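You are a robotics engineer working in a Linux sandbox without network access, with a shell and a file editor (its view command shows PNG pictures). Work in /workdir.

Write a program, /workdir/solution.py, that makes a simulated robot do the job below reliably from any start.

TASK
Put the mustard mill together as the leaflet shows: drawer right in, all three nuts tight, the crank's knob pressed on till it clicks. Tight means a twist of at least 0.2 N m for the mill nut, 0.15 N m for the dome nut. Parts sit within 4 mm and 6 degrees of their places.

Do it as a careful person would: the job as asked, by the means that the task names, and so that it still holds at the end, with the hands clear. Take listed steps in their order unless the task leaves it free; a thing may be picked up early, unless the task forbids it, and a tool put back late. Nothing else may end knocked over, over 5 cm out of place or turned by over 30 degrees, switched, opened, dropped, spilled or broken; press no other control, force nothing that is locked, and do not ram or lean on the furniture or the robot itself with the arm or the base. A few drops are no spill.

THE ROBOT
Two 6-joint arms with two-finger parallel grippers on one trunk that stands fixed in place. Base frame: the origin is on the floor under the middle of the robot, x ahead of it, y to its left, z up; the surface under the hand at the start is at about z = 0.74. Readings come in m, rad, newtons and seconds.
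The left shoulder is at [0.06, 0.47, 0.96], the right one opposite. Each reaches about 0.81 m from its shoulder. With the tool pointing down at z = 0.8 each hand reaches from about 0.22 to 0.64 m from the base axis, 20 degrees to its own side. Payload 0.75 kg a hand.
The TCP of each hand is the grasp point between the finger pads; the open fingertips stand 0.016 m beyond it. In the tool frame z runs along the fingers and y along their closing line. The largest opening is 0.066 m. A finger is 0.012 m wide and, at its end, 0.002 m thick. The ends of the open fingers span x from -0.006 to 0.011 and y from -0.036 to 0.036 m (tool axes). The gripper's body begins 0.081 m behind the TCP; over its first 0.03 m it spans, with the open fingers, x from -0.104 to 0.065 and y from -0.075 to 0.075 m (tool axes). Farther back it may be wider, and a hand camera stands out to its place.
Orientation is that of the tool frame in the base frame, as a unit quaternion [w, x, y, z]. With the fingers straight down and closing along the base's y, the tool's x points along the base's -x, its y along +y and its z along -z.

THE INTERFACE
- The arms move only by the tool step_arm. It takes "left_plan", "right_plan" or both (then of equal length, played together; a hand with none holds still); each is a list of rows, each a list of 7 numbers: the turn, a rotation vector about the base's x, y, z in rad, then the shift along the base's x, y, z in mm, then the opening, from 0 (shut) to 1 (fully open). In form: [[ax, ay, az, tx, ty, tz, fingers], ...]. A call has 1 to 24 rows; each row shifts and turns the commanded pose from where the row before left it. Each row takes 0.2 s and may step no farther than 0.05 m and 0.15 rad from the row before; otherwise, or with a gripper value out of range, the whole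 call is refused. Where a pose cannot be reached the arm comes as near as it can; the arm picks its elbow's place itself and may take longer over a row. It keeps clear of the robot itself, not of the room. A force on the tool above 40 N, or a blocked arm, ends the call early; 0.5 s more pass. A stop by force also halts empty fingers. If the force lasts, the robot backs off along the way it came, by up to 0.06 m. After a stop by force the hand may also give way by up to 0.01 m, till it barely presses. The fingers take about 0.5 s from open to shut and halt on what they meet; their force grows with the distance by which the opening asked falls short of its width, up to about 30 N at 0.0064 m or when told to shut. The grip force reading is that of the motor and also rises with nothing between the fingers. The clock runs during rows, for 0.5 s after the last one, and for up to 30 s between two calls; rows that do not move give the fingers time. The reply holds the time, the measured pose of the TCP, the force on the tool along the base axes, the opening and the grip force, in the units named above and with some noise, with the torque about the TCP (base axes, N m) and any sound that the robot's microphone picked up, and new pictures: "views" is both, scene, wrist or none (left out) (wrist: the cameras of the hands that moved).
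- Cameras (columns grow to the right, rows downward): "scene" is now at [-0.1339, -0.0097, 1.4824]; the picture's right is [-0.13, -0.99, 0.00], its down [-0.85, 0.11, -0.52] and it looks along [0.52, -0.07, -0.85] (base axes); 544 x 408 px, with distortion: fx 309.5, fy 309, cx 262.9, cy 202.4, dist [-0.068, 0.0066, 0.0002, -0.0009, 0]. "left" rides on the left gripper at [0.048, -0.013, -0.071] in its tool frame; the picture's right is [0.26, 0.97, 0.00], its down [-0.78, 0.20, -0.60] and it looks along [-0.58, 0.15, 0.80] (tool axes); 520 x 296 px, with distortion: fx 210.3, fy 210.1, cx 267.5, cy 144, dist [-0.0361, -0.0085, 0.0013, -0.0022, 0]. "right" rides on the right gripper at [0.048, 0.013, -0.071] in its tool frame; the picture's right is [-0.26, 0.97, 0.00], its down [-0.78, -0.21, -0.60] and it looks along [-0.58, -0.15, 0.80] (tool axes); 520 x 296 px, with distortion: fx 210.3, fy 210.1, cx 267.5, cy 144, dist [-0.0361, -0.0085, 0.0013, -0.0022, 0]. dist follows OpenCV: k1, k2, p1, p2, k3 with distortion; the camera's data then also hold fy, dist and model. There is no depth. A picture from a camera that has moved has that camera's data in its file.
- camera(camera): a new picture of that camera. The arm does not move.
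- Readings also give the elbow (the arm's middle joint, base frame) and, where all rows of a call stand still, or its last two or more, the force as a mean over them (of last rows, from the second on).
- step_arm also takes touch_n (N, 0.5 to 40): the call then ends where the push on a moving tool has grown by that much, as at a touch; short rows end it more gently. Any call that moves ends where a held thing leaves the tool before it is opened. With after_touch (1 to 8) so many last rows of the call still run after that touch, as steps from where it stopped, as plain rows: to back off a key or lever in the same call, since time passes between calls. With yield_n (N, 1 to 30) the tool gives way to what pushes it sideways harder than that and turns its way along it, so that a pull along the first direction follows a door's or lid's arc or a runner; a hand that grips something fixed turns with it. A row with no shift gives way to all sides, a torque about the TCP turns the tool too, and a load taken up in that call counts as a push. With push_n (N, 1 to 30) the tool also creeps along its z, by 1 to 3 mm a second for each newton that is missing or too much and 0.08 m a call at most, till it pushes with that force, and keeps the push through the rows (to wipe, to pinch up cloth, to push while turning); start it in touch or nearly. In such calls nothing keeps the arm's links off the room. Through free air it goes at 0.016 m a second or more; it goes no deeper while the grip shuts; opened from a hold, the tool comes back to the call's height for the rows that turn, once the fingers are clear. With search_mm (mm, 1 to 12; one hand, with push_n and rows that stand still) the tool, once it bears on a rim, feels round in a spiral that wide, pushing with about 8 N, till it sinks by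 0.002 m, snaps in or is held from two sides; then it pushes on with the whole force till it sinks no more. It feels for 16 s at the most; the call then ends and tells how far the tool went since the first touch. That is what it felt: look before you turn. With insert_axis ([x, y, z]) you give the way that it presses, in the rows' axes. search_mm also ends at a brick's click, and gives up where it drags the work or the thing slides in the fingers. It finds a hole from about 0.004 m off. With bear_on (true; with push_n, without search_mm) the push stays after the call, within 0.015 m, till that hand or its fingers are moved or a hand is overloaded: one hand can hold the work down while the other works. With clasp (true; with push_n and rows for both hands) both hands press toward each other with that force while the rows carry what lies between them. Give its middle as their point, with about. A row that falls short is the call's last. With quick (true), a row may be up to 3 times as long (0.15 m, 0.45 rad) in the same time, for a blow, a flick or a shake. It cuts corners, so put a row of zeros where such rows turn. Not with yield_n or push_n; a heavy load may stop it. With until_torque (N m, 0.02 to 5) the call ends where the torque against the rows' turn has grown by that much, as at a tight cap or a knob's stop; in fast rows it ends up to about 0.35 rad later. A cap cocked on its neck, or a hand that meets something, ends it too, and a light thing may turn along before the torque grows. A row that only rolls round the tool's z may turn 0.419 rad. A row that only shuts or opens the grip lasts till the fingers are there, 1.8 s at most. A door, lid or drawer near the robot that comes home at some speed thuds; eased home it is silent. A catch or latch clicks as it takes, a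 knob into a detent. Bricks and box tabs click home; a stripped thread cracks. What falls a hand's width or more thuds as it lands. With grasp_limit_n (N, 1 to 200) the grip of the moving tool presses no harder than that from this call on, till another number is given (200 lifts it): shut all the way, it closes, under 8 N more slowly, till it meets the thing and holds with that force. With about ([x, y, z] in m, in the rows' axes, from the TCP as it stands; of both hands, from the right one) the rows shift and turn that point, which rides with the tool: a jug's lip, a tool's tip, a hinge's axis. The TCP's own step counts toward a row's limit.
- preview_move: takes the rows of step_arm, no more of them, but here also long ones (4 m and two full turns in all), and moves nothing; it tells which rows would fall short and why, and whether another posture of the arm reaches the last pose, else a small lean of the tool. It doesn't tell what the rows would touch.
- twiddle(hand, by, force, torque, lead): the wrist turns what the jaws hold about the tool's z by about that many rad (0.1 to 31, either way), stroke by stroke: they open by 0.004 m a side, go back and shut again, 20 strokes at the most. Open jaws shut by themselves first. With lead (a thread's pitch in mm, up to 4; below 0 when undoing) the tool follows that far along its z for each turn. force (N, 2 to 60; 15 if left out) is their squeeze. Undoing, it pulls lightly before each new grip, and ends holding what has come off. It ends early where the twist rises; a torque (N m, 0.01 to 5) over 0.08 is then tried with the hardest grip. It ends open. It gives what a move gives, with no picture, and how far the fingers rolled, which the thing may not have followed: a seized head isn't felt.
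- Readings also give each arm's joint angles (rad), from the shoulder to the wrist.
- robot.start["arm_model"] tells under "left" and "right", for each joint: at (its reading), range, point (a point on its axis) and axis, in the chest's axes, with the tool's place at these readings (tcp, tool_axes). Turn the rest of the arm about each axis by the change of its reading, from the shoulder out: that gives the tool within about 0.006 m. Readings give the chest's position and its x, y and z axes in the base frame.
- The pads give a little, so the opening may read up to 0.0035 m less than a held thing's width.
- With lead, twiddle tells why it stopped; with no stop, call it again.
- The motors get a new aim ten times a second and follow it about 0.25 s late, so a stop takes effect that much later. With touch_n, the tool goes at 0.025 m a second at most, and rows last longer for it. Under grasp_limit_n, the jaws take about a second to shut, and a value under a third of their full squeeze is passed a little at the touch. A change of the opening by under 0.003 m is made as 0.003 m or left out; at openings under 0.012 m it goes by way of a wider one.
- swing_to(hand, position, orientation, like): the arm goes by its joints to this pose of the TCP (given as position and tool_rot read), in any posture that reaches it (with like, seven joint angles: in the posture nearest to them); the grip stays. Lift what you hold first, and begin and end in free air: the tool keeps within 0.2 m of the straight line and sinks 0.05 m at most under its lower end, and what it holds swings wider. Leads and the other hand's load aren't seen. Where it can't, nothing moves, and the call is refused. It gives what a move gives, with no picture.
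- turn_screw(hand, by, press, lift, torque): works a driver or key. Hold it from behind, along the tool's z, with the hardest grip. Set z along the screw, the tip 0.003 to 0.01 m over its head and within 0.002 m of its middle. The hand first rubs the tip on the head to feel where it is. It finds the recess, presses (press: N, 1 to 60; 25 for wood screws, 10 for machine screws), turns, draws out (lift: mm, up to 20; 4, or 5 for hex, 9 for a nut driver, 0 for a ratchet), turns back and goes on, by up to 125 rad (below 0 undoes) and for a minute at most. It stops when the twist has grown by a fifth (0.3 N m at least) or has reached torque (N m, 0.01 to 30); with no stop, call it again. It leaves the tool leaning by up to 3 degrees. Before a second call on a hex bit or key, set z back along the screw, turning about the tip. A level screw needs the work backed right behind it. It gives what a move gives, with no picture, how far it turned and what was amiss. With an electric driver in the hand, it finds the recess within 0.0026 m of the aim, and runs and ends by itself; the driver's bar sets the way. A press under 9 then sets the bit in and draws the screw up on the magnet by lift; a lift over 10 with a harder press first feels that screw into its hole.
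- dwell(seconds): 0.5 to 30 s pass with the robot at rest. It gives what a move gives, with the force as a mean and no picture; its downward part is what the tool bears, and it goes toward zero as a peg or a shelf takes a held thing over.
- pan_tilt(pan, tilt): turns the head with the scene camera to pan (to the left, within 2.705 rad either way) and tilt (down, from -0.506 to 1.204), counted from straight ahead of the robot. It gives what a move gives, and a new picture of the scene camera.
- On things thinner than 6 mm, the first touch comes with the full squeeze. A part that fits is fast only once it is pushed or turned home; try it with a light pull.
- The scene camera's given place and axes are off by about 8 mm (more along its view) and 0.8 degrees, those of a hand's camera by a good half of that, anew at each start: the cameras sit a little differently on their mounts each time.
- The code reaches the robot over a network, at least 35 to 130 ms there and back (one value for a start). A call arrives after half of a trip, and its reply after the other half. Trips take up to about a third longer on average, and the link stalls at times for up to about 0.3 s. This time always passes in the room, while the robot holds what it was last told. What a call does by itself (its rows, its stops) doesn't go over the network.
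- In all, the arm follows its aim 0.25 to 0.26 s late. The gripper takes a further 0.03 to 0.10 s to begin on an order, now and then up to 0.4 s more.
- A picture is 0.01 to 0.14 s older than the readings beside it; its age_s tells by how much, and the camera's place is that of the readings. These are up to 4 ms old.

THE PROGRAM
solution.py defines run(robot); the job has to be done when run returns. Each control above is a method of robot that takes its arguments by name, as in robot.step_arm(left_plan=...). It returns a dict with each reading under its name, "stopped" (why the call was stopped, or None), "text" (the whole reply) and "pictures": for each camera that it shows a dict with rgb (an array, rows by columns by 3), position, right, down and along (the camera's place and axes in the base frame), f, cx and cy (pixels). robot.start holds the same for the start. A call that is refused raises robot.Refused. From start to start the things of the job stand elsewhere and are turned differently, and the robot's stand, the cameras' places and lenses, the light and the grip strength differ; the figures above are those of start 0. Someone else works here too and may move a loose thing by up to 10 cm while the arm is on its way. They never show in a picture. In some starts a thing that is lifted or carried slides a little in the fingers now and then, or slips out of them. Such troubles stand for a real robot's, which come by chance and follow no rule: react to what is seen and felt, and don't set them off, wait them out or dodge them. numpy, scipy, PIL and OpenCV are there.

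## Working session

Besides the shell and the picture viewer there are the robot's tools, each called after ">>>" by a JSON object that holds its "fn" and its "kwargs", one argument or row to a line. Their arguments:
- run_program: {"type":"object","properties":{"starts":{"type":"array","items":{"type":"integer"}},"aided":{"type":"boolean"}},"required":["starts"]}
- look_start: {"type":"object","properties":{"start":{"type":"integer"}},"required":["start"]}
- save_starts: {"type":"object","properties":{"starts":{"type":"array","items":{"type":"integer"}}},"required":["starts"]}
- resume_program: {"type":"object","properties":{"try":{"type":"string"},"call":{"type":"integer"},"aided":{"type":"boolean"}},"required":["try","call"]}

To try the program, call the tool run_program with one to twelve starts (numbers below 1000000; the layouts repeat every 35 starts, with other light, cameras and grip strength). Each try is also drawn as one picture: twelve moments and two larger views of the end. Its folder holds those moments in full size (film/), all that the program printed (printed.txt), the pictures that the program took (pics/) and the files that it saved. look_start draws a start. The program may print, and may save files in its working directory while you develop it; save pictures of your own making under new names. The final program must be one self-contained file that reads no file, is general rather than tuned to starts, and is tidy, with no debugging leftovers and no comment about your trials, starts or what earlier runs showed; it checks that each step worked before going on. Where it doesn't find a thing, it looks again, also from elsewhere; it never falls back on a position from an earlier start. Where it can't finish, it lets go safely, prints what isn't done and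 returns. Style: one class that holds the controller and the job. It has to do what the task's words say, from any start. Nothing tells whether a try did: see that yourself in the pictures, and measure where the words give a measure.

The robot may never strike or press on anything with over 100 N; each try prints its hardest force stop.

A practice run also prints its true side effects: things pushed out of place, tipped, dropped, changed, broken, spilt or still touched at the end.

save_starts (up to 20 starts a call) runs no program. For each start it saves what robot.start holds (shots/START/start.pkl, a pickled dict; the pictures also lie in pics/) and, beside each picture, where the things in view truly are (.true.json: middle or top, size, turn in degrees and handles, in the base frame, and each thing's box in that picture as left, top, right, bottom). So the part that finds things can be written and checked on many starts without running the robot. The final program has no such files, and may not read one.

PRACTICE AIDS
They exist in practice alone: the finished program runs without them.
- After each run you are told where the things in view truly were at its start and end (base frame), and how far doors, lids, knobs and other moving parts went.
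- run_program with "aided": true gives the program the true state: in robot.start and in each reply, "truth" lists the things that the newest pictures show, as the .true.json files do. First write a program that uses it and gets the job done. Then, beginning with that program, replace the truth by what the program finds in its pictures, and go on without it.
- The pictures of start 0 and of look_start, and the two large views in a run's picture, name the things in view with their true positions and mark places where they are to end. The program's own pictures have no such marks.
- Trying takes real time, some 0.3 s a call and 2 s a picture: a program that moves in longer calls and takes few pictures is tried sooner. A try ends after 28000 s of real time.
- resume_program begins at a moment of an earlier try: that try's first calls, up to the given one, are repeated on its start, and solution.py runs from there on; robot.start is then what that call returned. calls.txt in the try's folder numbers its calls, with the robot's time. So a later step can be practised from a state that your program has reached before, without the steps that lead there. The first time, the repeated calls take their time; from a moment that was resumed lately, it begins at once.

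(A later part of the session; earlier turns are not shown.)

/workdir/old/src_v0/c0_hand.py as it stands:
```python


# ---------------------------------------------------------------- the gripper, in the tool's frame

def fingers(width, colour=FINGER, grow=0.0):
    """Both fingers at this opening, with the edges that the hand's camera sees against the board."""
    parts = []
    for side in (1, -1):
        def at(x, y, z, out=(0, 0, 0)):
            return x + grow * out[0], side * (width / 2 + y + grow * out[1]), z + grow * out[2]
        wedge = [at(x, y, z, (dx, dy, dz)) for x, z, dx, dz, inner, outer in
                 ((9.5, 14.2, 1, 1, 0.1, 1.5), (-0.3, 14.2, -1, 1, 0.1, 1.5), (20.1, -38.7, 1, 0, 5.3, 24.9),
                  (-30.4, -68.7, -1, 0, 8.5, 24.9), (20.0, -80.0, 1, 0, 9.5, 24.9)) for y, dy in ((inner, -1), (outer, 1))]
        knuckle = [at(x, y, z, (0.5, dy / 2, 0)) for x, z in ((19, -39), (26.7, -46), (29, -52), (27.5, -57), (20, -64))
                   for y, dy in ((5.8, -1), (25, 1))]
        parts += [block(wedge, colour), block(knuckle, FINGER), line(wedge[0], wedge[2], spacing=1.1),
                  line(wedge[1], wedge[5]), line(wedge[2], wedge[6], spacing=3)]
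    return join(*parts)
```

```bash
cd /workdir && cat src/b_fit.py
```

```text
# ---------------------------------------------------------------- fitting shapes to pictures

WHITE, TABLE, WALNUT, BEECH, IRON, BLACK, GREY, BRASS, RED, STEEL, FINGER = range(11)
COLOURS = np.array([(195, 193, 186), (112, 68, 46), (135, 84, 48), (160, 122, 75), (50, 50, 51), (36, 36, 38),
                    (68, 68, 68), (148, 108, 22), (135, 38, 34), (130, 130, 130), (26, 25, 23)], float)
TONES = np.log(COLOURS + 40)

# view: the shape's pose in the camera's frame; doubt: its covariance; match: the share of edges that were found
Fit = namedtuple('Fit', 'view doubt match count')
Samples = namedtuple('Samples', 'points pixels normals weights contrast')


def visible_edges(picture, shape, around):
    """The edges of a shape that nothing hides, with the change of colour to expect across each."""
    points, tangents, weights = edges_seen_from(shape, np.zeros(3))
    pixels = project(picture.lens, points)
    keep = in_frame(picture, pixels, 4) & (points[:, 2] > 15)
    points, tangents, weights, pixels = points[keep], tangents[keep], weights[keep], pixels[keep]
    step = project(picture.lens, points + 0.05 * tangents) - pixels
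    length = np.linalg.norm(step, axis=1) * SPACING / 0.05
    normals = unit(step[:, ::-1] * (1, -1))
    world = join(shape, *around)
    rays = rays_of(picture.lens, np.concatenate([pixels - 0.7 * normals, pixels + 0.7 * normals]))
    depth, colour = (a.reshape(2, -1) for a in cast(world, np.zeros(3), rays))
    keep = (depth.max(0) > points[:, 2] * 0.988 - 0.5) & (colour != FINGER).all(0)
    keep &= (depth.min(0) < points[:, 2] * 1.04 + 4)
    plain = (colour[0] == colour[1]) | (colour < 0).any(0) | (colour == STEEL).any(0)
    contrast = np.where(plain[:, None], 0.0, TONES[colour[1]] - TONES[colour[0]])
    weights = weights * np.clip(length / 3, 0.05, 1.3)
    return Samples(points[keep], pixels[keep], normals[keep], weights[keep], contrast[keep])


def edge_strength(change, contrast):
    """How well changes of tone per pixel (samples x ... x 3) answer the contrast expected, from 0 to 1."""
    shape = (len(contrast),) + (1,) * (change.ndim - 2)
    size = np.linalg.norm(contrast, axis=1).reshape(shape)
    along = (change * unit(contrast).reshape(shape + (3,))).sum(-1)
    full = np.sqrt((change * change).sum(-1))
    strength = np.where(size > 0.45, np.maximum(along, 0.2 * full), full)
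    return strength, strength / (strength + 0.05 + 0.05 * size)


def edge_candidates(picture, samples, reach):
    """For each sample the offsets along its normal of the four strongest edges, and their worth."""
    offsets = np.arange(-reach - 1, reach + 1.01, 0.5)
    tangents = samples.normals[:, ::-1] * (1, -1)
    grid = samples.pixels[:, None] + offsets[:, None] * samples.normals[:, None]
    tones = sum(sample(picture.tone, grid + k * tangents[:, None]) for k in (-1.2, 0, 1.2)) / 3
    strength, worth = edge_strength(tones[:, 2:] - tones[:, :-2], samples.contrast)
    before, middle, after = strength[:, :-2], strength[:, 1:-1], strength[:, 2:]
    worth = np.where((middle > before) & (middle >= after) & (middle > 0.02), worth[:, 1:-1], 0)
    places = offsets[2:-2] + 0.25 * (before - after) / np.minimum(before - 2 * middle + after, -1e-6)
    best = np.argsort(-worth, 1)[:, :4]
    return np.take_along_axis(places, best, 1), np.take_along_axis(worth, best, 1)


def pixel_motion(lens, points):
    """How the points' pixels move with a small motion of the shape: points x 2 x 6."""
    moves = [np.cross(axis, points) for axis in np.eye(3)] + [np.tile(axis, (len(points), 1)) for axis in np.eye(3)]
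    pixels = project(lens, points)
    return np.stack([(project(lens, points + 1e-4 * m) - pixels) / 1e-4 for m in moves], -1)


def likely_motions(picture, samples, doubt, count):
    """Tries a lattice of motions within the doubt, and gives those that put most edges on edges."""
    pick = np.searchsorted(np.cumsum(samples.weights), np.linspace(0, samples.weights.sum(), 92)[1:-1])
    points, normals = samples.points[pick], samples.normals[pick]
    variances, axes = np.linalg.eigh(doubt)
    root = axes * np.sqrt(np.maximum(variances, 0))
    slopes = (pixel_motion(picture.lens, points) * normals[:, :, None]).sum(1) @ root
    variances, axes = np.linalg.eigh(slopes.T @ slopes / len(pick))
    spreads, step = np.sqrt(np.maximum(variances, 1e-9)), 1.2
    while np.prod(2 * (3 * spreads // step) + 1) > 7000:
        step *= 1.1
    lattice = np.stack(np.meshgrid(*[np.arange(-n, n + 1) for n in 3 * spreads // step]), -1).reshape(-1, 6) * step
    lattice = lattice[((lattice / spreads) ** 2).sum(1) < 11]
    motions = lattice / spreads @ (root @ axes).T
    pixels = project(picture.lens, points + np.cross(motions[:, None, :3], points) + motions[:, None, 3:])
    tone, gap = cv2.GaussianBlur(picture.tone, (0, 0), 0.35 * step), 0.3 + 0.6 * step
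    change = 0.4 * (sample(tone, pixels + gap * normals) - sample(tone, pixels - gap * normals))
    score = edge_strength(change.transpose(1, 0, 2), samples.contrast[pick])[1].mean(0)
    score -= 0.006 * ((lattice / spreads) ** 2).sum(1)
    chosen, least = [], score.max() - 0.1
    while len(chosen) < count and score.max() > least:
        chosen.append(score.argmax())
        score[np.linalg.norm(lattice - lattice[chosen[-1]], axis=1) < 1.5 + step] = -1
    return motions[chosen]


def settle(picture, shape, expected, doubt, view, around, rounds=((6, 2.4), (4, 1.4), (3, 0.8), (2, 0.6))):
    """Draws the shape's edges onto those in the picture, weighing that against where it was expected."""
    prior = np.linalg.inv(doubt)
    for reach, scatter in rounds:
        samples = visible_edges(picture, moved(shape, view), around)
        if len(samples.points) < 8:
            return Fit(expected, doubt, 0.0, 0)
        places, worth = edge_candidates(picture, samples, reach)
        slopes = (pixel_motion(picture.lens, samples.points) * samples.normals[:, :, None]).sum(1)
        so_far, motion = motion_of(view @ inverse(expected)), np.zeros(6)
        for _ in range(4):
            misses = places - (slopes @ motion)[:, None]
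            belief = worth ** 2 * np.exp(-0.5 * (misses / scatter) ** 2)
            belief /= belief.sum(1, keepdims=True) + 0.04
            trust = samples.weights * belief.sum(1) / (1.5 * scatter) ** 2
            wanted = (belief * places).sum(1) / np.maximum(belief.sum(1), 1e-9)
            knowledge = slopes.T @ (slopes * trust[:, None]) + prior
            motion = np.linalg.solve(knowledge, slopes.T @ (trust * wanted) - prior @ so_far)
        view = pose_of(motion) @ view
    found = (np.minimum(2 * worth, 1) * np.exp(-0.5 * (misses / 0.8) ** 2)).max(1)
    return Fit(view, np.linalg.inv(knowledge), np.average(found, weights=samples.weights), samples.weights.sum())


def surprise(view, expected, doubt):
    """The squared distance of a view from the one expected, in standard deviations."""
    motion = motion_of(view @ inverse(expected))
    return motion @ np.linalg.solve(doubt, motion)


def fit(picture, shape, expected, doubt, around=(), tries=3):
    """Finds a shape near the view expected; around are shapes, in the camera's frame, that hide or back it."""
    samples = visible_edges(picture, moved(shape, expected), around)
    if len(samples.points) < 8:
        return Fit(expected, doubt, 0.0, 0)
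    fits = [settle(picture, shape, expected, doubt, pose_of(motion) @ expected, around)
            for motion in likely_motions(picture, samples, doubt, tries)]
    return max(fits, key=lambda f: f.match * min(1, 1.5 * f.count / samples.weights.sum()) ** 0.5
               - 0.003 * surprise(f.view, expected, doubt))
```

```bash
cd /workdir && cat src/d_parts.py
```

```text
# ---------------------------------------------------------------- the mill and its parts

# The mill's frame lies on the board under the mill's axis, with x away from the drawer's side and z up.
# A part's frame lies in the middle of its foot; the drawer's on its panel's back, with x into the mill.
BOARD, TABLE_TOP = (-225, 85, -380, 380), -8.0
SOLE, FRONT, RECESS, TOP, STUD_Y, STUD_TOP = 10.7, -50.3, 59.3, 66.7, 54.3, 146.5
CONE_Z, BRIDGE_Z, NUT_Z, CRANK_Z, DOME_Z = 51.2, 125.1, 135.0, 153.2, 163.2
SHAFT_TOP, CRANK_ARM, PIN_TOP, KNOB_TOP, LEAD_IN, PITCH = 174.2, 78.5, 26.3, 34.0, 4.0, 1.25


def mill_body():
    label = moved(outline(rectangle(52.5, 64.1, -35.3, 35.3), 0), pose((FRONT - 0.3, 0, 0), turn(Y, -90)))
    parts = [box(-117.6, 61.8, -77.3, 77.3, 2.6, SOLE, IRON, spacing=4), box(-117.6, 61.8, -77.3, 77.3, 0, 3, IRON, 0), label,
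             box(FRONT, 52.5, -69.8, 69.8, 50.1, TOP, WALNUT, spacing=3, bores=[(0, 0, 28.8)]),
             box(-35, 35, -35, 35, 50.1, RECESS, WALNUT, 0), circle(28.8, TOP), circle(28.8, RECESS, weight=0.5)]
    for side in (1, -1):
        wall = np.array([(-50, 67.5), (-50, 31.9), (-45, 29.7), (50.1, 29.7), (50.1, 67.5)]) * (1, side)
        stud = [(4, TOP, 0.5), (4, STUD_TOP - 1.1, 0), (2.9, STUD_TOP, 0.7), (0, STUD_TOP, 0)]
        parts += [prism(wall, SOLE, 50.1, WALNUT, 0.5, spacing=3), lathe(stud, STEEL, at=(0, side * STUD_Y))]
    return join(*parts)


def board():
    """The work board on the table, with the rests and pegs that the parts come on."""
    rests = [box(x0, x1, y - 4, y + 4, 0, 7, WHITE, 0.01, spacing=4)
             for x0, x1, y in ((-70, -30, 260), (-70, -30, 320), (-160, -122, 262), (-160, -122, 311))]
    pegs = [lathe([(r, 0, 0), (r, h, 0), (0, h, 0)], WHITE, at, 0.01)
            for r, h, at in ((21, 8, (-60, -150)), (4, 16, (30, -235)), (4, 16, (30, -295)))]
    return join(*rests, *pegs)


def drawer():
    w, length, h = 27.5, 85, 32
    walls = [box(*span, BEECH, 0) for span in ((0, length, -w, 3.5 - w, 0, h), (0, length, w - 3.5, w, 0, h), (0, 4.4, -w, w, 0, h),
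                                               (length - 3.5, length, -w, w, 0, h), (0, length, -w, w, 0, 4))]
    rims = [outline(rectangle(0, length, -w, w), z) for z in (0, h)] + [outline(rectangle(4.4, length - 3.5, 3.5 - w, w - 3.5), h)]
    knob = lathe([(4.5, 0, 0.5), (4.5, 9, 0), (8.1, 10, 1), (8.1, 20.5, 0), (6.1, 22.5, 1), (0, 22.5, 0)], BRASS)
    return join(*walls, *rims, *(line((length, y, 0), (length, y, h)) for y in (-w, w)),
                box(-8.3, 0, -35, 35, 0, 35.6, BEECH), moved(knob, pose((-8.3, 0, 19), turn(Y, -90))))


def cone():
    burr = [(0, 0, 0), (3, 0, 0), (3, 6, 0), (17.5, 6, 1), (18, 6.7, 0), (9.7, 31, 1), (0, 31, 0)]
    shaft = [(7, 31, 1), (7, 102, 1), (5.5, 102, 0), (5.5, 110, 0), (4.1, 112, 0.5), (2.6, 112, 0), (2.6, 122, 0), (1.6, 123, 1), (0, 123, 0)]
    return join(lathe(burr, GREY), lathe(shaft, STEEL))


def bridge():
    holes = [(0, 0, 8.4), (0, STUD_Y, 5), (0, -STUD_Y, 5)]
    return join(box(-12.8, 12.8, -68.2, 68.2, 0, 9.9, IRON, bores=holes), *(circle(r, z, (x, y)) for x, y, r in holes for z in (0, 9.9)))


def crank():
    end = (CRANK_ARM, 0)
    hole = outline([6.1 * level(a)[:2] for a in range(30, 360, 60)], 10, spacing=1.5)
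    return join(lathe([(5.3, 0, 0), (13.1, 0, 1), (13.1, 10, 1), (5.3, 10, 0), (5.3, 0, 0)], RED), hole,
                lathe([(0, 0, 0), (10.8, 0, 1), (10.8, 10, 1), (0, 10, 0)], RED, end),
                lathe([(3.9, 10, 0.5), (3.9, PIN_TOP - 1, 0), (2.9, PIN_TOP, 1), (0, PIN_TOP, 0)], STEEL, end),
                box(11, CRANK_ARM - 7, -6.7, 6.7, 0, 10, RED, 0),
                *(line((13, y, z), (CRANK_ARM - 9, y, z)) for y in (-6.7, 6.7) for z in (0, 10)))


# tool: the tool's pose in the part's frame; width: the part's between the pads; cost: how poor a hold it is
Hold = namedtuple('Hold', 'tool width cost')
# twins: the motions that take the part into itself; rests: how it may lie on a flat top, turned any way
Kind = namedtuple('Kind', 'kg shape skin middle holds twins rests')
SPINS = [pose(rotation=turn(Z, a)) for a in range(0, 360, 15)]
SAME = [np.eye(4)]


def holds(point, width, leans, azimuths=(0,), rolls=(0,), tilt=np.eye(3), cost=0.0):
    return [Hold(pose(point, tilt @ aimed(azimuth, lean, roll)) @ pose(-PAD), width, cost + roll / 600 + abs(lean - 25) / 200)
            for lean in leans for azimuth in azimuths for roll in rolls]


def kind(kg, shape, part_holds, twins, tilts=(0,)):
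    points = skin(shape)
    middle = (points.min(0) + points.max(0)) / 2
    rests = [pose(rotation=turn(Y, tilt)) @ pose(-middle) for tilt in tilts]
    return Kind(kg, shape, points, middle, part_holds, twins, [pose(-apply(rest, points)[:, 2].min() * Z) @ rest for rest in rests])


UPRIGHT_LEANS, LYING_LEANS = (0, 15, 25, 35, 45), (50, 60, 70, 80, 90)
KINDS = {
    'drawer': kind(0.06, drawer(), holds((-24.5, 0, 19), 16.2, (0, 20, 30, 40)) + holds((25, 0, 24), 55, (0,), (0, 180), cost=3), SAME),
    'ring': kind(0.18, lathe([(19.5, 0, 1), (26.4, 0, 1), (27.2, 1, 0), (27.2, 23.2, 1), (25.8, 25.5, 0.5), (23, 25.5, 1), (19.5, 4, 1),
                        (19.5, 0, 0)], GREY), holds((0, 0, 20), 54.4, (0, 25, 35, 40, 45, 50)), SPINS),
    'cone': kind(0.2, cone(), holds((0, 0, 70), 14, UPRIGHT_LEANS) + holds((0, 0, 88), 14, UPRIGHT_LEANS, cost=0.5)
                 + holds((0, 0, 62), 14, LYING_LEANS, rolls=(0, 180), cost=3), SPINS, (0, 96.6)),
    'hopper': kind(0.12, lathe([(27.8, 0, 0), (30.5, 0, 1), (30.5, 23.5, 0), (41.5, 49, 0), (40.9, 50.3, 0), (39.3, 50.3, 0.5),
                          (23, 19, 0.3), (23, 18, 0), (27.8, 18, 0), (27.8, 0, 0)], BRASS),
                   holds((-36.4, 0, 41), 3, (0, 15, 30), (90, -90), tilt=turn(Y, -25.5)), SPINS),
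    'pillar': kind(0.04, lathe([(4.4, 0, 1), (8.8, 0, 1), (8.8, 57.6, 1), (4.4, 57.6, 1), (4.4, 0, 0)], BLACK),
                   holds((0, 0, 50), 18, UPRIGHT_LEANS) + holds((-3.5, 0, 48), 18, LYING_LEANS, rolls=(0, 180), cost=1),
                   SPINS + [s @ pose(Z * 57.6, turn(X, 180)) for s in SPINS], (0, 90, 45)),
    'bridge': kind(0.2, bridge(), holds((0, 0, 11), 26, (0, 20, 30, 40, 45, 50), (90,)) + holds((0, -14, 11), 26, (40, 50), (90,), cost=3),
                   [np.eye(4), pose(rotation=turn(Z, 180))]),
    'mill nut': kind(0.04, lathe([(4, 0, 0.5), (9, 0, 0.5), (9, 3.8, 0), (12.6, 3.8, 0), (13.2, 4.5, 0), (13.2, 13.3, 0), (12.6, 14, 1),
                            (4, 14, 1), (4, 0, 0)], BRASS), holds((0, 0, 12.5), 26, UPRIGHT_LEANS), SPINS),
    'crank': kind(0.1, crank(), holds((26, 0, 11.3), 13.4, UPRIGHT_LEANS, (0, 180)), SAME),
    'dome nut': kind(0.06, lathe([(4, 0, 0), (13, 0, 1), (13, 12.8, 0), (11.6, 16, 0), (9.1, 17.9, 0), (0, 19, 0)], STEEL),
                     holds((0, 0, 12.5), 26, UPRIGHT_LEANS), SPINS),
    'knob': kind(0.02, lathe([(0, 16, 0), (4, 16, 0), (5, 0, 1), (11.4, 0, 1), (12.6, 1.9, 0), (12.6, 29.3, 0), (11.4, 31.8, 0),
                        (8.5, 33.7, 0), (0, 34, 0)], WALNUT),
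                 holds((0, 0, 21), 25.4, UPRIGHT_LEANS) + holds((0, 0, 19), 25.4, LYING_LEANS, rolls=(0, 180)), SPINS, (0, 90)),
}

# A part goes to one of its seats against the way. From the distance clear on it is free of the mill; at the gates it can catch,
# and is then turned by up to the twist either way.
Step = namedtuple('Step', 'seats way clear gates twist', defaults=(Z, 0, (), 0))


def over_studs(z):
    return [pose((0, side * STUD_Y, z)) for side in (1, -1)]


STEPS = {
    'drawer': Step([pose((FRONT, 0, SOLE + 1.5))], -X, 85, (85,)),
    'ring': Step([pose(RECESS * Z)], Z, TOP - RECESS, (TOP - RECESS,)),
    'cone': Step([pose(CONE_Z * Z)], Z, 34, (6,)),
    'hopper': Step([pose(TOP * Z)], Z, SHAFT_TOP - TOP, (17.5,)),
    'pillar': Step(over_studs(TOP + 0.4), Z, STUD_TOP - TOP, (STUD_TOP - TOP,)),
    'bridge': Step([pose(BRIDGE_Z * Z)], Z, SHAFT_TOP - BRIDGE_Z, (CRANK_Z - BRIDGE_Z, STUD_TOP - BRIDGE_Z), 1),
    'mill nut': Step(over_studs(STUD_TOP - LEAD_IN), Z, LEAD_IN, (LEAD_IN,)),
    'crank': Step([pose(CRANK_Z * Z, turn(Z, a)) for a in range(90, 151, 10)], Z, SHAFT_TOP - CRANK_Z, (9,), 32),
    'dome nut': Step([pose((SHAFT_TOP - LEAD_IN) * Z)], Z, LEAD_IN, (LEAD_IN,)),
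    'knob': Step([pose((CRANK_ARM, 0, 10))], Z, PIN_TOP - 10, (PIN_TOP - 10,)),
}
DECK = box(-400, 180, -700, 700, 0, 832, IRON, 0)  # the robot's own, in the base frame
CONE_STAND = Step([pose((-60, -150, 2))], Z, 6, (6,))
MILL, FIXTURES = mill_body(), board()
BOARD_TOP = np.array([(*corner, 0.0) for corner in rectangle(*BOARD)])
SHEET = np.array([(-87, -210, TABLE_TOP), (-87, 210, TABLE_TOP), (47, 210, 257), (47, -210, 257)])  # the leaflet's, on its stand
LEAFLET = join(block([*SHEET - 5 * X, *SHEET[:2] + 190 * X], STEEL), *(line(SHEET[i - 1], SHEET[i], spacing=8) for i in range(4)))
GROUND = join(box(*BOARD, -20, 0, WHITE, 0), box(-280, 400, -700, 700, -40, TABLE_TOP, TABLE, 0))
MILL_SKIN, FIXTURES_SKIN = skin(MILL), skin(FIXTURES)
```

```bash
cd /workdir && cat src/c0_hand.py src/d_arm.py src/d_search.py
```

```text
# ---------------------------------------------------------------- the gripper, in the tool's frame

PAD, WIDEST = np.array([4.5, 0.0, 8.0]), 66.0
FINGER_BEND = ((9.5, 14.2, 0.1, 1.5), (-0.3, 14.2, 0.1, 1.5), (20.1, -38.7, 5.3, 24.9), (-30.4, -68.7, 8.5, 24.9),
               (20.0, -80.0, 9.5, 24.9))
KNUCKLE = ((19, -39, 5.3, 25.5), (27.2, -46, 5.3, 25.5), (29.5, -52, 5.3, 25.5), (28, -57, 5.3, 25.5), (20, -64, 5.3, 25.5))


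def finger_corners(outline_, width, side, grow=0.0):
    """The outline's points are (x, z, inner y, outer y), with y counted from the pad."""
    return np.array([(x + grow * np.sign(x - PAD[0]), side * (width / 2 + y), z + grow * (z > 0))
                     for x, z, inner, outer in outline_ for y in (inner - grow, outer + grow)])


def fingers(width, colour=FINGER, grow=0.0):
    """Both fingers at this opening, with the edges that the hand's camera sees."""
    parts = []
    for side in (1, -1):
        wedge = finger_corners(FINGER_BEND, width, side, grow)
        parts += [block(wedge, colour), block(finger_corners(KNUCKLE, width, side), FINGER),
                  line(wedge[0], wedge[2], spacing=1.1), line(wedge[1], wedge[5]), line(wedge[2], wedge[6], spacing=3)]
    return join(*parts)


def solid(corners):
    """A convex obstacle, with its corners as points."""
    corners = np.asarray(corners, float)
    return join(block(corners, FINGER), edges(corners, 0 * corners, 0))


def cuboid(*spans):
    return solid(list(itertools.product(*spans)))


@functools.cache
def gripper(width):
    """All of the hand that could touch something, with a margin round its body."""
    tips = [finger_corners(FINGER_BEND, width, side) for side in (1, -1)]
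    return join(*(solid(tip + np.outer(tip[:, 2] > 0, 1.5 * Z)) for tip in tips),
                *(solid(finger_corners(KNUCKLE, width, side)) for side in (1, -1)),
                cuboid((-30, 30), (-80, 80), (-115, -77)), cuboid((25, 68), (-38, 38), (-110, -58)),
                cuboid((-109, -25), (-32, 32), (-125, -77)), cuboid((-42, 42), (-42, 42), (-235, -110)))


@functools.cache
def hand_skin(width):
    """Points all over the hand."""
    body = gripper(width)
    grid = np.stack(np.meshgrid(*(np.arange(a, b, 7.0) for a, b in zip(body.points.min(0), body.points.max(0)))), -1).reshape(-1, 3)
    depth = np.min([(planes[:, :3] @ grid.T + planes[:, 3:]).max(0) for planes, _, _ in body.blocks], 0)
    return np.concatenate([body.points, grid[np.abs(depth) < 3.5]])


# ---------------------------------------------------------------- the arms, each in the frame of its shoulder

HANDS, OTHER = ('left', 'right'), {'left': 'right', 'right': 'left'}
SHOULDERS = {'left': np.array([60.0, 470.0, 960.0]), 'right': np.array([60.0, -470.0, 960.0])}
SENSE = {'left': np.array([-1.0, 1, 1, -1, 1, -1]), 'right': np.ones(6)}
UPPER_ARM, FOREARM, HAND = np.array([59.6, 0.0, 300.0]), 300.0, 199.7
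LINKS = (np.zeros(3), np.zeros(3), UPPER_ARM, Z * FOREARM, np.zeros(3), np.zeros(3))
JOINT_AXES = np.array([Z, Y, Y, Z, Y, Z])
LIMITS = np.array([(-3.054, 3.054), (-1.815, 1.221), (0.035, 3.106), (-3.054, 3.054), (-1.832, 2.199), (-3.054, 3.054)])
DOWN = np.diag([-1.0, 1.0, -1.0])
PARKED = np.array([0.0, -0.55, 1.95, 0.0, 1.5, 0.0])
FOREARM_SOLID = cuboid((-38, 38), (-38, 38), (-300, 25))
MASSES = ((1, (42, 0, 210), 0.8), (2, (0, 0, 150), 0.8), (4, (0, 0, 100), 0.3), (5, (-15, 0, 100), 0.6))  # joint, place, kg
LEAST_TURN = np.array([0.6, 0.8, 1.2, 2.5, 2.0, 4.0]) / 1000  # rad; a joint is not turned back for less
STIFFNESS = np.array([350.0, 400.0, 300.0, 125.0, 150.0, 11.0])  # N m per rad


def joint_frames(joints):
    """The frames of the six joints and of the tool. Joint angles are in rad, in the right arm's sense."""
    frames = [np.eye(4)]
    for link, axis, angle in zip(LINKS, JOINT_AXES, joints):
        frames.append(frames[-1] @ pose(link, turn_of(axis * angle)))
    return frames[1:] + [frames[-1] @ pose(Z * HAND)]


def tool_at(joints):
    return joint_frames(joints)[-1]


def joint_motions(frames):
    """The motion that each joint gives per rad, as columns."""
    frames = np.array(frames[:6])
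    axes = (frames[:, :3, :3] @ JOINT_AXES[:, :, None])[:, :, 0]
    return np.hstack([axes, np.cross(frames[:, :3, 3], axes)]).T


def joint_torques(frames, point, force):
    """What a force in N at a point asks of each joint, in N m."""
    return np.concatenate([np.cross(point, force), force]) @ joint_motions(frames) / 1000


def joint_play(frames, load_kg):
    """How far each joint sags from its aim under the weights, and how far friction holds it back, in rad."""
    weight = sum(joint_torques(frames, apply(frames[j], place), -9.81 * kg * Z) * (np.arange(6) <= j)
                 for j, place, kg in (*MASSES, (5, HAND * Z, load_kg)))
    sag = np.array([0, 2, -2, 0, -1, 0]) + weight * (0, 2.5, 3.3, 9, 7, 0)
    return sag / 1000, (np.array([5.2, 2.6, 2.6, 1.5, 1.6, 5.0]) + np.abs(weight) * (0, 1.32, 1.6, 2, 2, 0)) / 1000


def joints_for(tool, near=PARKED):
    """Joint angles for a tool pose, or None beyond reach; of the wrist's two ways the nearer one."""
    wrist = tool[:3, 3] - HAND * tool[:3, 2]
    upper, crook = np.linalg.norm(UPPER_ARM), np.arctan2(UPPER_ARM[0], UPPER_ARM[2])
    cosine = (wrist @ wrist - upper ** 2 - FOREARM ** 2) / (2 * upper * FOREARM)
    if abs(cosine) > 0.9995:
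        return None
    bend, waist = np.arccos(cosine), np.arctan2(wrist[1], wrist[0])
    lift = (np.arctan2(np.hypot(wrist[0], wrist[1]), wrist[2]) - crook
            - np.arctan2(FOREARM * np.sin(bend), upper + FOREARM * np.cos(bend)))
    w = (turn_of(Z * waist) @ turn_of(Y * (lift + bend + crook))).T @ tool[:3, :3]
    options = [np.array([waist, lift, bend + crook, np.arctan2(s * w[1, 2], s * w[0, 2]),
                         s * np.arccos(np.clip(w[2, 2], -1, 1)), np.arctan2(s * w[2, 1], -s * w[2, 0])]) for s in (1, -1)]
    return min(options, key=lambda q: np.abs(q - near)[3:5].sum())


def strain(joints):
    """How awkward a posture is: infinite too near a limit, the straight elbow or the straight wrist."""
    if joints is None:
        return np.inf
    room = min((joints - LIMITS[:, 0]).min(), (LIMITS[:, 1] - joints).min())
    margins = np.array([room - 0.1, joints[2] - 0.42, abs(joints[4]) - 0.2, 1.7 - abs(joints[3]), 1.75 - abs(joints[0])])
    if margins.min() < 0:
        return np.inf
    return np.exp(-margins / 0.2) @ (1, 5, 1, 1, 1) + 0.1 * joints[3] ** 2 + 0.03 * joints[5] ** 2


def aimed(azimuth, lean, roll=0.0):
    """Tool axes with the fingers leaning from straight down toward the azimuth; unrolled, the camera trails."""
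    return turn(Z, azimuth) @ turn(Y, -lean) @ DOWN @ turn(Z, roll)


def joint_path(stops, pace, eased=False):
    """Postures along the straight ways between the stops, so that the tool goes about pace from one to the next."""
    stops = np.array(stops)
    lengths = []
    for a, b in zip(stops, stops[1:]):
        tools = [tool_at(q) for q in np.linspace(a, b, 6)]
        lengths.append(1e-6 + 5 * max(max(np.multiply(apart(s, t), (1, 5))) for s, t in zip(tools, tools[1:])))
    marks = np.concatenate([[0], np.cumsum(lengths)])
    steps = np.ones(int(marks[-1] / pace) + 1 + 3 * eased)
    if eased:
        steps[[0, -2, -1]] = 0.5, 0.5, 0.15
    along = np.concatenate([[0], np.cumsum(steps)]) * marks[-1] / steps.sum()
    return np.array([np.interp(along, marks, column) for column in stops.T]).T


# ---------------------------------------------------------------- searching pictures

# camera: its pose over the board; hands: their solids there at the time
View = namedtuple('View', 'picture camera hands')
# At every second pixel of a view: its likeness to each colour, and the depth and colour of the things known.
Study = namedtuple('Study', 'view likeness depth colours')
Find = namedtuple('Find', 'edges colours pose doubt')
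# Lightness, warmth and greenness of a tone, and those of each colour as it looks from afar, with their spreads.
HUE_AXES = np.array([(1 / 3, 1 / 3, 1 / 3), (1, 0, -1), (-0.5, 1, -0.5)])
HUES = np.array([(5.42, 0.04, 0.01), (4.72, 0.42, -0.04), (4.78, 0.47, -0.015), (4.9, 0.43, 0.05), (4.58, 0.01, 0), (4.42, 0.03, 0),
                 (4.76, 0.01, 0), (4.83, 0.78, 0.2), (4.68, 0.58, -0.23), (5.08, 0.04, 0)])
HUE_SPREADS = (0.22, 0.06, 0.03) + np.abs(HUES[:, 1:]) @ ((0.12, 0.14, 0), (0, 0, 0.18)) - np.outer(np.arange(10) == WHITE, 0.07 * X)
CELL, LAYERS = 4.0, np.array([4, 11, 18, 26, 35, 45, 56, 72, 92, 112])


def mean_over(image, lens, view, points, places):
    """For each place the mean of the image over the points, shifted to that place."""
    return sample(image, project(lens, apply(view, places[:, None] + points))).mean(1)


def white_sheet(picture, view, corners, places, yaws):
    """The pose at which a white quadrangle stands out most from what is round it, and by how much."""
    rim = join(*(line(corners[i - 1], corners[i], spacing=25) for i in range(4)))
    inward = 9 * np.cross(unit(np.cross(corners[1] - corners[0], corners[2] - corners[1])), rim.tangents)
    blue = cv2.GaussianBlur(picture.tone[..., 2], (0, 0), 1.0)
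    inside, outside = (np.array([mean_over(blue, picture.lens, view, points @ turn(Z, yaw).T, places) for yaw in yaws])
                       for points in (rim.points + inward, rim.points - inward))
    i, j = np.unravel_index((inside - outside).argmax(), inside.shape)
    return pose(places[j], turn(Z, yaws[i])), (inside - outside).max()


def backdrop(view, solids):
    rows, columns = view.picture.rgb[::2, ::2].shape[:2]
    rays = rays_of(view.picture.lens, 2 * lattice(range(columns), range(rows)))
    return [a.reshape(rows, columns) for a in cast(moved(solids, inverse(view.camera)), np.zeros(3), rays)]


def study_of(view, furniture):
    """The colours are taken as under an even white light, going by the board or else by the table."""
    depth, colours = backdrop(view, join(furniture, view.hands))
    rgb = cv2.GaussianBlur(view.picture.rgb, (0, 0), 0.9)[::2, ::2]
    ground = WHITE if (colours == WHITE).sum() > 300 else TABLE
    if (colours == ground).any():
        rgb = rgb * COLOURS[ground] / np.maximum(np.percentile(rgb[colours == ground], 60, axis=0), 5)
    light = ndimage.grey_closing(np.where(colours == WHITE, rgb[..., 2] / COLOURS[WHITE, 2], 0), 41)
    light = ndimage.gaussian_filter(np.where(light > 0.5, np.clip(light, 0.7, 1.6), 1), 3)
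    hues = np.log(rgb / light[..., None] + 40) @ HUE_AXES.T
    likeness = np.exp(-0.5 * (((hues[:, :, None] - HUES) / HUE_SPREADS) ** 2).sum(-1))
    return Study(view, likeness, np.minimum(depth, 9999).astype(np.float32), colours)


def take_in(study, solids):
    """Adds to the things known in a study."""
    depth, colours = backdrop(study.view, solids)
    nearer = depth < study.depth
    study.depth[nearer], study.colours[nearer] = depth[nearer], colours[nearer]


def votes(study, points, colours):
    """How well a study shows the points, and that times how much they look like these colours rather than like what is known."""
    points = apply(inverse(study.view.camera), points)
    pixels = project(study.view.picture.lens, points)
    shown = in_frame(study.view.picture, pixels) & (points[..., 2] > 30)
    column, row = np.moveaxis((pixels * shown[..., None] / 2).round().astype(int), -1, 0)
    shown &= cv2.erode(study.depth, np.ones((3, 3)))[row, column] > points[..., 2] - 12
    like, known = study.likeness[row, column, colours], study.colours[row, column]
    usual = study.likeness[row, column, np.where((0 <= known) & (known < STEEL), known, colours)]
    weight = shown * (250 / np.maximum(np.linalg.norm(points, axis=-1), 200)) ** 3
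    return np.array([weight, weight * ((like - usual) / (like + usual + 0.15) - 0.3 * (like < 0.03))])


def ground_under(places):
    x, y = places[..., :1], places[..., 1:2]
    return places * (1, 1, 0) + Z * np.where((BOARD[0] < x) & (x < BOARD[1]) & (BOARD[2] < y) & (y < BOARD[3]), 0, TABLE_TOP)


@functools.cache
def core(sort):
    """Some points just under a part's surface, with their colours."""
    kind_, points, colours = KINDS[sort], [], []
    targets = lattice(*(np.linspace(a, b, int((b - a) / 5) + 3)[1:-1] for a, b in zip(kind_.skin.min(0), kind_.skin.max(0))))
    for way in (X, -X, Y, -Y, Z, Z):
        rays = unit(targets - 2000 * way)
        depth, colour = cast(kind_.shape, 2000 * way, rays)
        points += list(2000 * way + rays[colour >= 0] * (depth[colour >= 0, None] + 2))
        colours += list(colour[colour >= 0])
    pick = np.random.default_rng(0).permutation(len(points))[:70]
    return np.array(points)[pick], np.array(colours)[pick]


def mismatch(kind_, a, b):
    """By what distance and angle a part's pose differs from the nearest twin of another."""
    middle, axis = pose(kind_.middle), Z if len(kind_.twins) >= len(SPINS) else X
    return np.array([apart(a @ middle, b @ middle)[0],
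                     min(angle_between(a[:3, :3] @ axis, (b @ twin)[:3, :3] @ axis) for twin in (kind_.twins[0], kind_.twins[-1]))])


def proposals(sort, studies, region):
    """The poses in a region (x0, x1, y0, y1) at which the studies show most of a part's colours, the best first."""
    kind_, (points, colours), options = KINDS[sort], core(sort), []
    xs, ys = np.arange(*region[:2], CELL), np.arange(*region[2:], CELL)
    places = ground_under(lattice(xs, ys, [0])).reshape(len(ys), len(xs), 3)

    @functools.cache
    def agreement(colour, layer):
        weight, total = sum(votes(study, places + LAYERS[layer] * Z, colour) for study in studies)
        return np.pad(total / (weight + 0.4), 25, constant_values=-0.3)

    for rest, lift in itertools.product(kind_.rests, (0, 7)):
        for yaw in range(0, 360, 360 if len(kind_.twins) >= len(SPINS) and rest[2, 2] > 0.99 else 15):
            lie = pose(lift * Z, turn(Z, yaw)) @ rest
            at = apply(lie, points)
            cells = zip(colours, np.abs(at[:, 2:] - LAYERS).argmin(1), (at[:, :2] / CELL).round().astype(int) + 25)
            score = np.mean([agreement(colour, layer)[j:j + len(ys), i:i + len(xs)] for colour, layer, (i, j) in cells], 0)
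            peaks = np.argwhere((score == ndimage.maximum_filter(score, 7)) & (score > 0.03))
            options += [(score[j, i] - lift / 200, pose(places[j, i]) @ lie) for j, i in peaks]
    chosen = []
    for _, m in sorted(options, key=lambda option: -option[0]):
        others = np.reshape([mismatch(kind_, m, other) for other in chosen], (-1, 2))
        if (others > (14, 35)).any(1).all() and (others[:, 0] < 25).sum() < 4:
            chosen.append(m)
            yield m


def refined(sort, m, sway, studies, furniture):
    """Draws a part's pose onto its edges in the views that show it best, tilting it by about the sway, and scores it."""
    kind_, (points, colours), matches = KINDS[sort], core(sort), {}
    doubt = doubt_of(pose(kind_.middle, m[:3, :3].T), (sway, sway, 7), (3, 3, 0.5 + sway / 3))
    clear = np.array([votes(study, apply(m, points), colours)[0].mean() for study in studies])
    best = [i for i in np.argsort(-clear)[:4] if clear[i] > 0.15 * clear.max()]
    for i in best + best[:2]:
        view = studies[i].view
        expected = inverse(view.camera) @ m
        slopes = adjoint(expected)
        spread = slopes @ doubt @ slopes.T + doubt_of(expected @ pose(kind_.middle), 0.7, 1.3)
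        found = fit(view.picture, kind_.shape, expected, spread, [moved(join(furniture, view.hands), inverse(view.camera))], 2)
        matches[i] = found.match
        if found.match > 0.4:
            gain = np.linalg.solve(spread, slopes @ doubt).T
            m, doubt = m @ pose_of(gain @ motion_of(found.view @ inverse(expected))), doubt - gain @ (spread - found.doubt) @ gain.T
    weight, total = sum(votes(study, apply(m, points), colours) for study in studies).mean(1)
    return Find(sum(clear[i] * match for i, match in matches.items()) / (clear[best].sum() + 0.03), total / (weight + 0.2), m, doubt)
```

```bash
cd /workdir && cat src/e_belief.py src/f_motion.py
```

```text
# ---------------------------------------------------------------- the controller and the job

SLACK = doubt_of(np.eye(4), 0.25, 0.7)
GRIPPED, SLIPPED = doubt_of(pose(PAD), (0.6, 0.8, 0.8), (0.7, 0.25, 0.7)), doubt_of(pose(PAD), (1.5, 7, 2), (4, 0.5, 4))
SHOVED, BOARD_RIM = doubt_of(np.eye(4), (0.01, 0.01, 3), (7, 7, 0.01)), outline(rectangle(*BOARD), 0, spacing=8)
CRANK_PLAY = doubt_of(pose(5 * Z), (1, 3, 4), 0.05)
TURNING = ('mill nut', 'crank', 'dome nut', 'knob')
STANDOFF, HOVER, OPEN_TO_TAKE, OPEN_TO_LEAVE = 50, 16, 18, 8
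# taken is the hold as it lies on the part at the pick, hold the same on the twin that goes to the seat
Carry = namedtuple('Carry', 'cost name hand taken hold seat step')


def sort_of(name):
    return name.rstrip(' 12')


def kind_of(name):
    return KINDS[sort_of(name)]


def cheapest(carries):
    return min(filter(None, carries), key=lambda carry: carry.cost, default=None)


def raised(m, by):
    return pose(by * Z) @ m


def backed(tool, by):
    return tool @ pose(-by * Z)


class MillAssembler:
    """Keeps one belief about arms, cameras and parts in the mill's frame, and does the job by it."""

    def __init__(self, robot):
        self.robot, self.readings = robot, dict(robot.start)
        self.parents, self.poses, self.slots, self.doubt = {}, {}, {}, np.zeros((0, 0))
        self.parts, self.fitted, self.arms, self.leaflet = set(), [], {}, NOTHING
        self.believe('mill', None, np.eye(4), 0)
        self.believe('board', None, np.eye(4), 0.02 * SHOVED)
        self.believe('base', 'board', np.eye(4), 0)
        for hand in HANDS:
            joints = self.read_joints(hand)
            self.arms[hand] = SimpleNamespace(joints=joints, offsets=np.zeros(6), aim=tool_at(joints), opening=WIDEST, load=None,
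                                              sides=np.zeros(6), trim=np.zeros(6))
            mount = inverse(pose(SHOULDERS[hand]) @ tool_at(joints)) @ picture_of(robot.start['pictures'][hand]).given
            self.believe(hand + ' shoulder', 'base', pose(SHOULDERS[hand]), doubt_of(np.eye(4), 0.3, 3))
            self.believe(hand + ' joints', hand + ' shoulder', tool_at(joints), np.diag(np.radians([1, 0.7, 0.9, 2.5, 1.5, 2.5]) ** 2))
            self.believe(hand, hand + ' joints', np.eye(4), SLACK)
            self.believe(hand + ' camera', hand, mount, doubt_of(np.eye(4), (0.3, 0.5, 0.5), (3, 3, 7)))

    # ------------------------------------------------------------ the belief: a tree of poses with one covariance

    def believe(self, name, parent, m, doubt):
        """Sets a pose in its parent's frame anew, with a doubt that is unrelated to the others."""
        if name not in self.slots:
            self.slots[name] = slice(len(self.doubt), len(self.doubt) + 6)
            self.doubt = np.pad(self.doubt, (0, 6))
        slot = self.slots[name]
        self.doubt[slot] = self.doubt[:, slot] = 0
        self.doubt[slot, slot] = doubt
        self.parents[name], self.poses[name] = parent, m

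    def loosen(self, name, doubt):
        self.doubt[self.slots[name], self.slots[name]] += doubt

    def where(self, name):
        return np.eye(4) if name is None else self.where(self.parents[name]) @ self.poses[name]

    def slopes(self, name):
        """How a pose in the mill's frame moves with each entry of the belief."""
        if name is None:
            return np.zeros((6, len(self.doubt)))
        slopes = self.slopes(self.parents[name])
        if name.endswith(' joints'):
            arm = self.arms[name.split()[0]]
            own = adjoint(self.where(self.parents[name])) @ joint_motions(joint_frames(arm.joints + arm.offsets))
        else:
            own = adjoint(self.where(name))
        slopes[:, self.slots[name]] += own
        return slopes

    def correct(self, change):
        for name, slot in self.slots.items():
            if name.endswith(' joints'):
                arm = self.arms[name.split()[0]]
                arm.offsets += change[slot]
                self.poses[name] = tool_at(arm.joints + arm.offsets)
            else:
                self.poses[name] = self.poses[name] @ pose_of(change[slot])

    def read_joints(self, hand):
        w, x, y, z = self.readings[hand + '_tool_rot']
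        tool = pose(np.array(self.readings[hand + '_position']) * 1000 - SHOULDERS[hand], Rotation.from_quat([x, y, z, w]).as_matrix())
        angles = np.delete(self.readings[hand + '_joint angles'], 2) * SENSE[hand]
        joints = joints_for(tool, angles)
        return angles if joints is None else joints

    def width(self, hand):
        return self.readings[hand + '_gripper_width'] * 1000

    def call(self, control, **arguments):
        """Calls a control and takes in its readings. What no calibration explains fades as a hand moves on."""
        reply = getattr(self.robot, control)(**arguments)
        self.readings.update(reply)
        for hand, arm in self.arms.items():
            arm.joints = self.read_joints(hand)
            tool, slot = tool_at(arm.joints + arm.offsets), self.slots[hand]
            kept = np.exp(-np.dot(apart(tool, self.poses[hand + ' joints']), (1, 3)) / 200)
            self.poses[hand + ' joints'], self.poses[hand] = tool, pose_of(kept * motion_of(self.poses[hand]))
            self.doubt[slot] *= kept
            self.doubt[:, slot] *= kept
            self.loosen(hand, (1 - kept ** 2) * SLACK)
        return reply

    # ------------------------------------------------------------ looking

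    def snap(self, camera):
        return picture_of(self.call('camera', camera=camera)['pictures'][camera])

    def members(self, name, but):
        """The parts that are looked for as one with a thing: with the mill, those that sit still on it."""
        return [part for part in self.fitted if name == 'mill' and sort_of(part) not in TURNING and part not in but]

    def shape_of(self, name, but=()):
        if name == 'mill':
            return join(MILL, *(moved(kind_of(part).shape, self.where(part)) for part in self.members(name, but)))
        return BOARD_RIM if name == 'board' else fingers(self.width(name), BLACK) if name in HANDS else kind_of(name).shape

    def furniture(self, but=()):
        """The solids of all that is on the table."""
        shapes = [moved(bare(kind_of(name).shape), self.where(name)) for name in sorted(self.parts - set(but))]
        shapes += [moved(bare(join(moved(GROUND, pose(-3 * Z)), FIXTURES, self.leaflet)), self.where('board'))]
        return join(*shapes, *[bare(MILL)] * ('mill' not in but))

    def hands_in_view(self, camera, but=()):
        shapes = {hand: fingers(self.width(hand), grow=0.7) if hand == camera else gripper(round(self.width(hand))) for hand in HANDS}
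        return join(*(moved(bare(shape), self.where(hand)) for hand, shape in shapes.items() if hand not in but))

    def scenery(self, camera, but):
        """The solids that may hide or back a thing, in the camera's frame."""
        return [moved(join(self.furniture(but), self.hands_in_view(camera, but)), inverse(self.where(camera + ' camera')))]

    def measure(self, camera, picture, name, but=()):
        """Fits a thing's shape to the picture; gives the fit and the change that it asks of the belief."""
        to_camera = inverse(self.where(camera + ' camera'))
        expected = to_camera @ self.where(name)
        slopes = adjoint(to_camera) @ (self.slopes(name) - self.slopes(camera + ' camera'))
        middle = kind_of(name).middle if name in self.parts else TOP * Z * (name == 'mill')
        doubt = slopes @ self.doubt @ slopes.T + doubt_of(expected @ pose(middle), 0.12, 0.2)
        found = fit(picture, self.shape_of(name, but), expected, doubt, self.scenery(camera, [name, *self.members(name, but)]))
        gain = np.linalg.solve(doubt, slopes @ self.doubt).T
        return found, gain @ motion_of(found.view @ inverse(expected)), gain @ (doubt - found.doubt) @ gain.T

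    def observe(self, camera, picture, name, but=()):
        """Corrects the belief by where the picture shows the thing; tells whether it does show it.

        Where a held part or the mill is found better by taking it to have slipped, it has.
        """
        best = self.measure(camera, picture, name, but)
        held = self.parents[name] in HANDS
        if held or name == 'mill' and best[0].match < 0.65 and best[0].count >= 40:
            carry, kept = adjoint(inverse(self.poses[name])), self.doubt.copy()
            self.loosen(*((name, carry @ SLIPPED @ carry.T) if held else ('board', SHOVED)))
            slipped = self.measure(camera, picture, name, but)
            if slipped[0].match > max(best[0].match + 0.1, 0.45 if held else 0.6):
                best = slipped
            else:
                self.doubt = kept
        found, change, learned = best
        if found.match < 0.45 or found.count < 12:
            return False
        self.correct(change)
        self.doubt -= (learned + learned.T) / 2
        return True

    def look(self, hand, *names):
        """Takes a picture and measures what the hand holds, the mill and the things named; gives those that were seen."""
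        picture = self.snap(hand)
        seen = {name for name in (self.arms[hand].load or hand, 'mill', 'board', *names) if self.observe(hand, picture, name, names)}
        over = inverse(self.where('board'))
        self.view = View(picture, over @ self.where(hand + ' camera'), moved(self.hands_in_view(hand), over))
        return seen

    # ------------------------------------------------------------ moving

    def joints_to(self, hand, tool, near=PARKED):
        """The joint readings at which the tool truly has this pose."""
        joints = joints_for(inverse(self.where(hand + ' shoulder')) @ tool @ inverse(self.poses[hand]), near)
        return None if joints is None else joints - self.arms[hand].offsets

    def take_command(self, hand):
        """Makes the arm's aim known, by sending it to where it is."""
        self.arms[hand].aim = tool_at(self.arms[hand].joints)
        self.call('swing_to', hand=hand, position=self.readings[hand + '_position'],
                  orientation=self.readings[hand + '_tool_rot'], like=self.readings[hand + '_joint angles'])

    def send(self, hand, aims, **options):
        arm, rows = self.arms[hand], []
        for aim in aims:
            count = int(max(np.divide(apart(aim, arm.aim), (48, 8)))) + 1
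            change = np.concatenate([vector_of(aim[:3, :3] @ arm.aim[:3, :3].T), aim[:3, 3] - arm.aim[:3, 3]])
            rows += [[*change / count, arm.opening / WIDEST]] * count
            arm.aim = aim
        for part in np.array_split(np.array(rows), -(-len(rows) // 24)):
            reply = self.call('step_arm', **{hand + '_plan': part.tolist()}, **options)
            if reply['stopped'] or 'out of reach' in reply['text']:
                arm.aim = tool_at(arm.joints)
                raise RuntimeError(f"the {hand} arm {reply['stopped'] or 'fell short'}")

    def drive(self, hand, path, free=True, force=(0, 0, 0)):
        """Leads the joints along a path, aiming each beyond it by what it sags and sticks, and by what the force takes.

        Slight turns of the aim are left out, as the wrist follows them roughly. A move in free air teaches the rest of the lag.
        """
        arm, aims = self.arms[hand], [self.arms[hand].aim]
        last, load_kg = arm.joints.copy(), kind_of(arm.load).kg if arm.load else 0
        for joints in path:
            frames = joint_frames(joints)
            wanted = joints + joint_torques(frames, frames[-1][:3, 3], force) / STIFFNESS
            moving = np.abs(wanted - last) > LEAST_TURN
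            arm.sides[moving], last[moving] = np.sign(wanted - last)[moving], wanted[moving]
            sag, band = joint_play(frames, load_kg)
            aims.append(tool_at(wanted - sag + arm.sides * band + arm.trim))
            if apart(*aims[-2:])[1] < 0.4:
                aims[-1][:3, :3] = aims[-2][:3, :3]
        self.send(hand, aims[1:])
        if free:
            trim = joints_for(arm.aim, arm.joints) - arm.joints + sag - arm.sides * band
            arm.trim = np.clip(trim, -0.025, 0.025)
        elif np.linalg.norm(self.where(hand)[:2, 3]) < 120:
            self.loosen('board', 0.001 * SHOVED)
        if arm.load:
            carry = adjoint(inverse(self.poses[arm.load]))
            self.loosen(arm.load, 0.05 * carry @ GRIPPED @ carry.T)

    def follow(self, hand, tools, **options):
        path = [self.arms[hand].joints]
        for tool in tools:
            path.append(self.joints_to(hand, tool, path[-1]))
            if path[-1] is None:
                raise RuntimeError(f'the {hand} arm is out of reach')
        self.drive(hand, path[1:], **options)

    def tip(self, hand):
        """The point of the tool's frame that has to be exact: the foot of what it holds, or else the pads' middle."""
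        load = self.arms[hand].load
        return self.poses[load][:3, 3] if load else PAD

    def slide(self, hand, tool, pace=8.0, leeway=0.7, **options):
        """Moves the tip straight to where this tool pose has it, by about pace a row; turns within the leeway are left out."""
        start = self.where(hand)
        if apart(start, tool)[1] < leeway:
            tool = pose(apply(tool, self.tip(hand)) - apply(start, self.tip(hand))) @ start
        count = int(1.3 * max(apart(start, tool)) / pace) + 1
        self.follow(hand, [between(start, tool, np.sin(np.pi / 2 * (i + 1) / count)) for i in range(count)], **options)

    def steer(self, hand, tool, within=0.5, pace=8.0):
        """Slides to a pose in free air till the tip is there."""
        for _ in range(4):
            self.slide(hand, tool, pace)
            if np.linalg.norm(apply(tool, self.tip(hand)) - apply(self.where(hand), self.tip(hand))) < within:
                return

    def set_opening(self, hand, opening, **options):
        self.arms[hand].opening = float(np.clip(opening, 0, WIDEST))
        self.send(hand, [self.arms[hand].aim], **options)

    def obstacles(self, but=(), hand=None, tools=()):
        """The solids and the surface points of all that stands about, and of a hand where it is and at further tool poses."""
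        names = [name for name in sorted(self.parts) if name not in but and self.parents[name] != OTHER.get(hand, '')]
        board = self.where('board')
        solids = [bare(MILL), moved(bare(join(FIXTURES, self.leaflet)), board), moved(DECK, self.where('base'))]
        solids += [moved(bare(kind_of(name).shape), self.where(name)) for name in names]
        points = [MILL_SKIN, apply(board, FIXTURES_SKIN), apply(board, self.leaflet.points)]
        points += [apply(self.where(name), kind_of(name).skin) for name in names]
        for tool in [self.where(hand), *tools] if hand else []:
            solids.append(moved(bare(gripper(round(self.width(hand)))), tool))
            points.append(apply(tool, hand_skin(round(self.width(hand)))))
        return join(*solids), np.concatenate(points)

    def clearance(self, hand, joints, body, obstacles):
        """How far the hand's body and its forearm stay from the ground, and from all else."""
        frames = self.where(hand + ' shoulder') @ np.array(joint_frames(joints + self.arms[hand].offsets))
        tool, (solids, points) = frames[-1] @ self.poses[hand], obstacles
        corners, near = apply(tool, body.points), apply(inverse(tool), points)
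        near = near[(np.abs(near - (-20, 0, -55)) < (130, 100, 200)).all(1)]
        return gap(GROUND, apply(inverse(self.where('board')), corners)), min(gap(body, near), gap(solids, corners), gap(FOREARM_SOLID, apply(inverse(frames[3]), points[::3])))

    def route(self, hand, goal):
        """Postures to pass on a clear way to the goal's joints: straight if it can be, else arched, else roundabout."""
        arm, obstacles = self.arms[hand], self.obstacles(hand=OTHER[hand])
        body = gripper(round(max(arm.opening, self.width(hand))))
        if arm.load:
            points = apply(self.poses[arm.load], kind_of(arm.load).skin)
            spread = unit(np.array(list(itertools.product((-1, 0, 1), repeat=3))))
            body = join(body, solid(points[np.unique((points @ spread.T).argmax(0))]))
        ends = [min(self.clearance(hand, q, body, obstacles)) for q in (arm.joints, goal)]
        chance, arch = np.random.default_rng(0), np.array([0, -1, 0, 0, 0.5, 0])
        for attempt in range(150):
            height = 0.06 * min(attempt // 2, 8)
            shares = (0.3, 0.7) if attempt % 2 else (0, 1)
            stops = [arm.joints + s * (goal - arm.joints) + height * arch for s in shares]
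            if attempt > 17:
                stops = [q + chance.normal(0, (0.2, 0.15, 0.3, 0.2, 0.2, 0.3)) for q in stops]
            path = joint_path([arm.joints, *stops, goal], 12.0)
            wanted = np.minimum(np.minimum(ends[0] - 1.5 + 2 * np.arange(len(path)), ends[1] - 1.5 + 2 * np.arange(len(path))[::-1]), 20)
            if all((LIMITS[:, 0] < q).all() and (q < LIMITS[:, 1]).all() and q[2] > 0.33 for q in stops) and all(
                    min(self.clearance(hand, path[i], body, obstacles)) > wanted[i] for i in chance.permutation(len(path))):
                return [arm.joints, *stops, goal]
        raise RuntimeError(f'the {hand} arm has no clear way')

    def travel(self, hand, tool=None):
        """Takes the hand on a clear way to a tool pose, or to its parking place."""
        goal = PARKED if tool is None else self.joints_to(hand, tool)
        if tool is None and np.abs(self.arms[hand].joints - PARKED).max() < 0.1:
            return
        if goal is None:
            raise RuntimeError(f'the {hand} arm is out of reach')
        self.arms[hand].trim *= 0.5
        self.drive(hand, joint_path(self.route(hand, goal), 28.0, eased=True)[1:])
```

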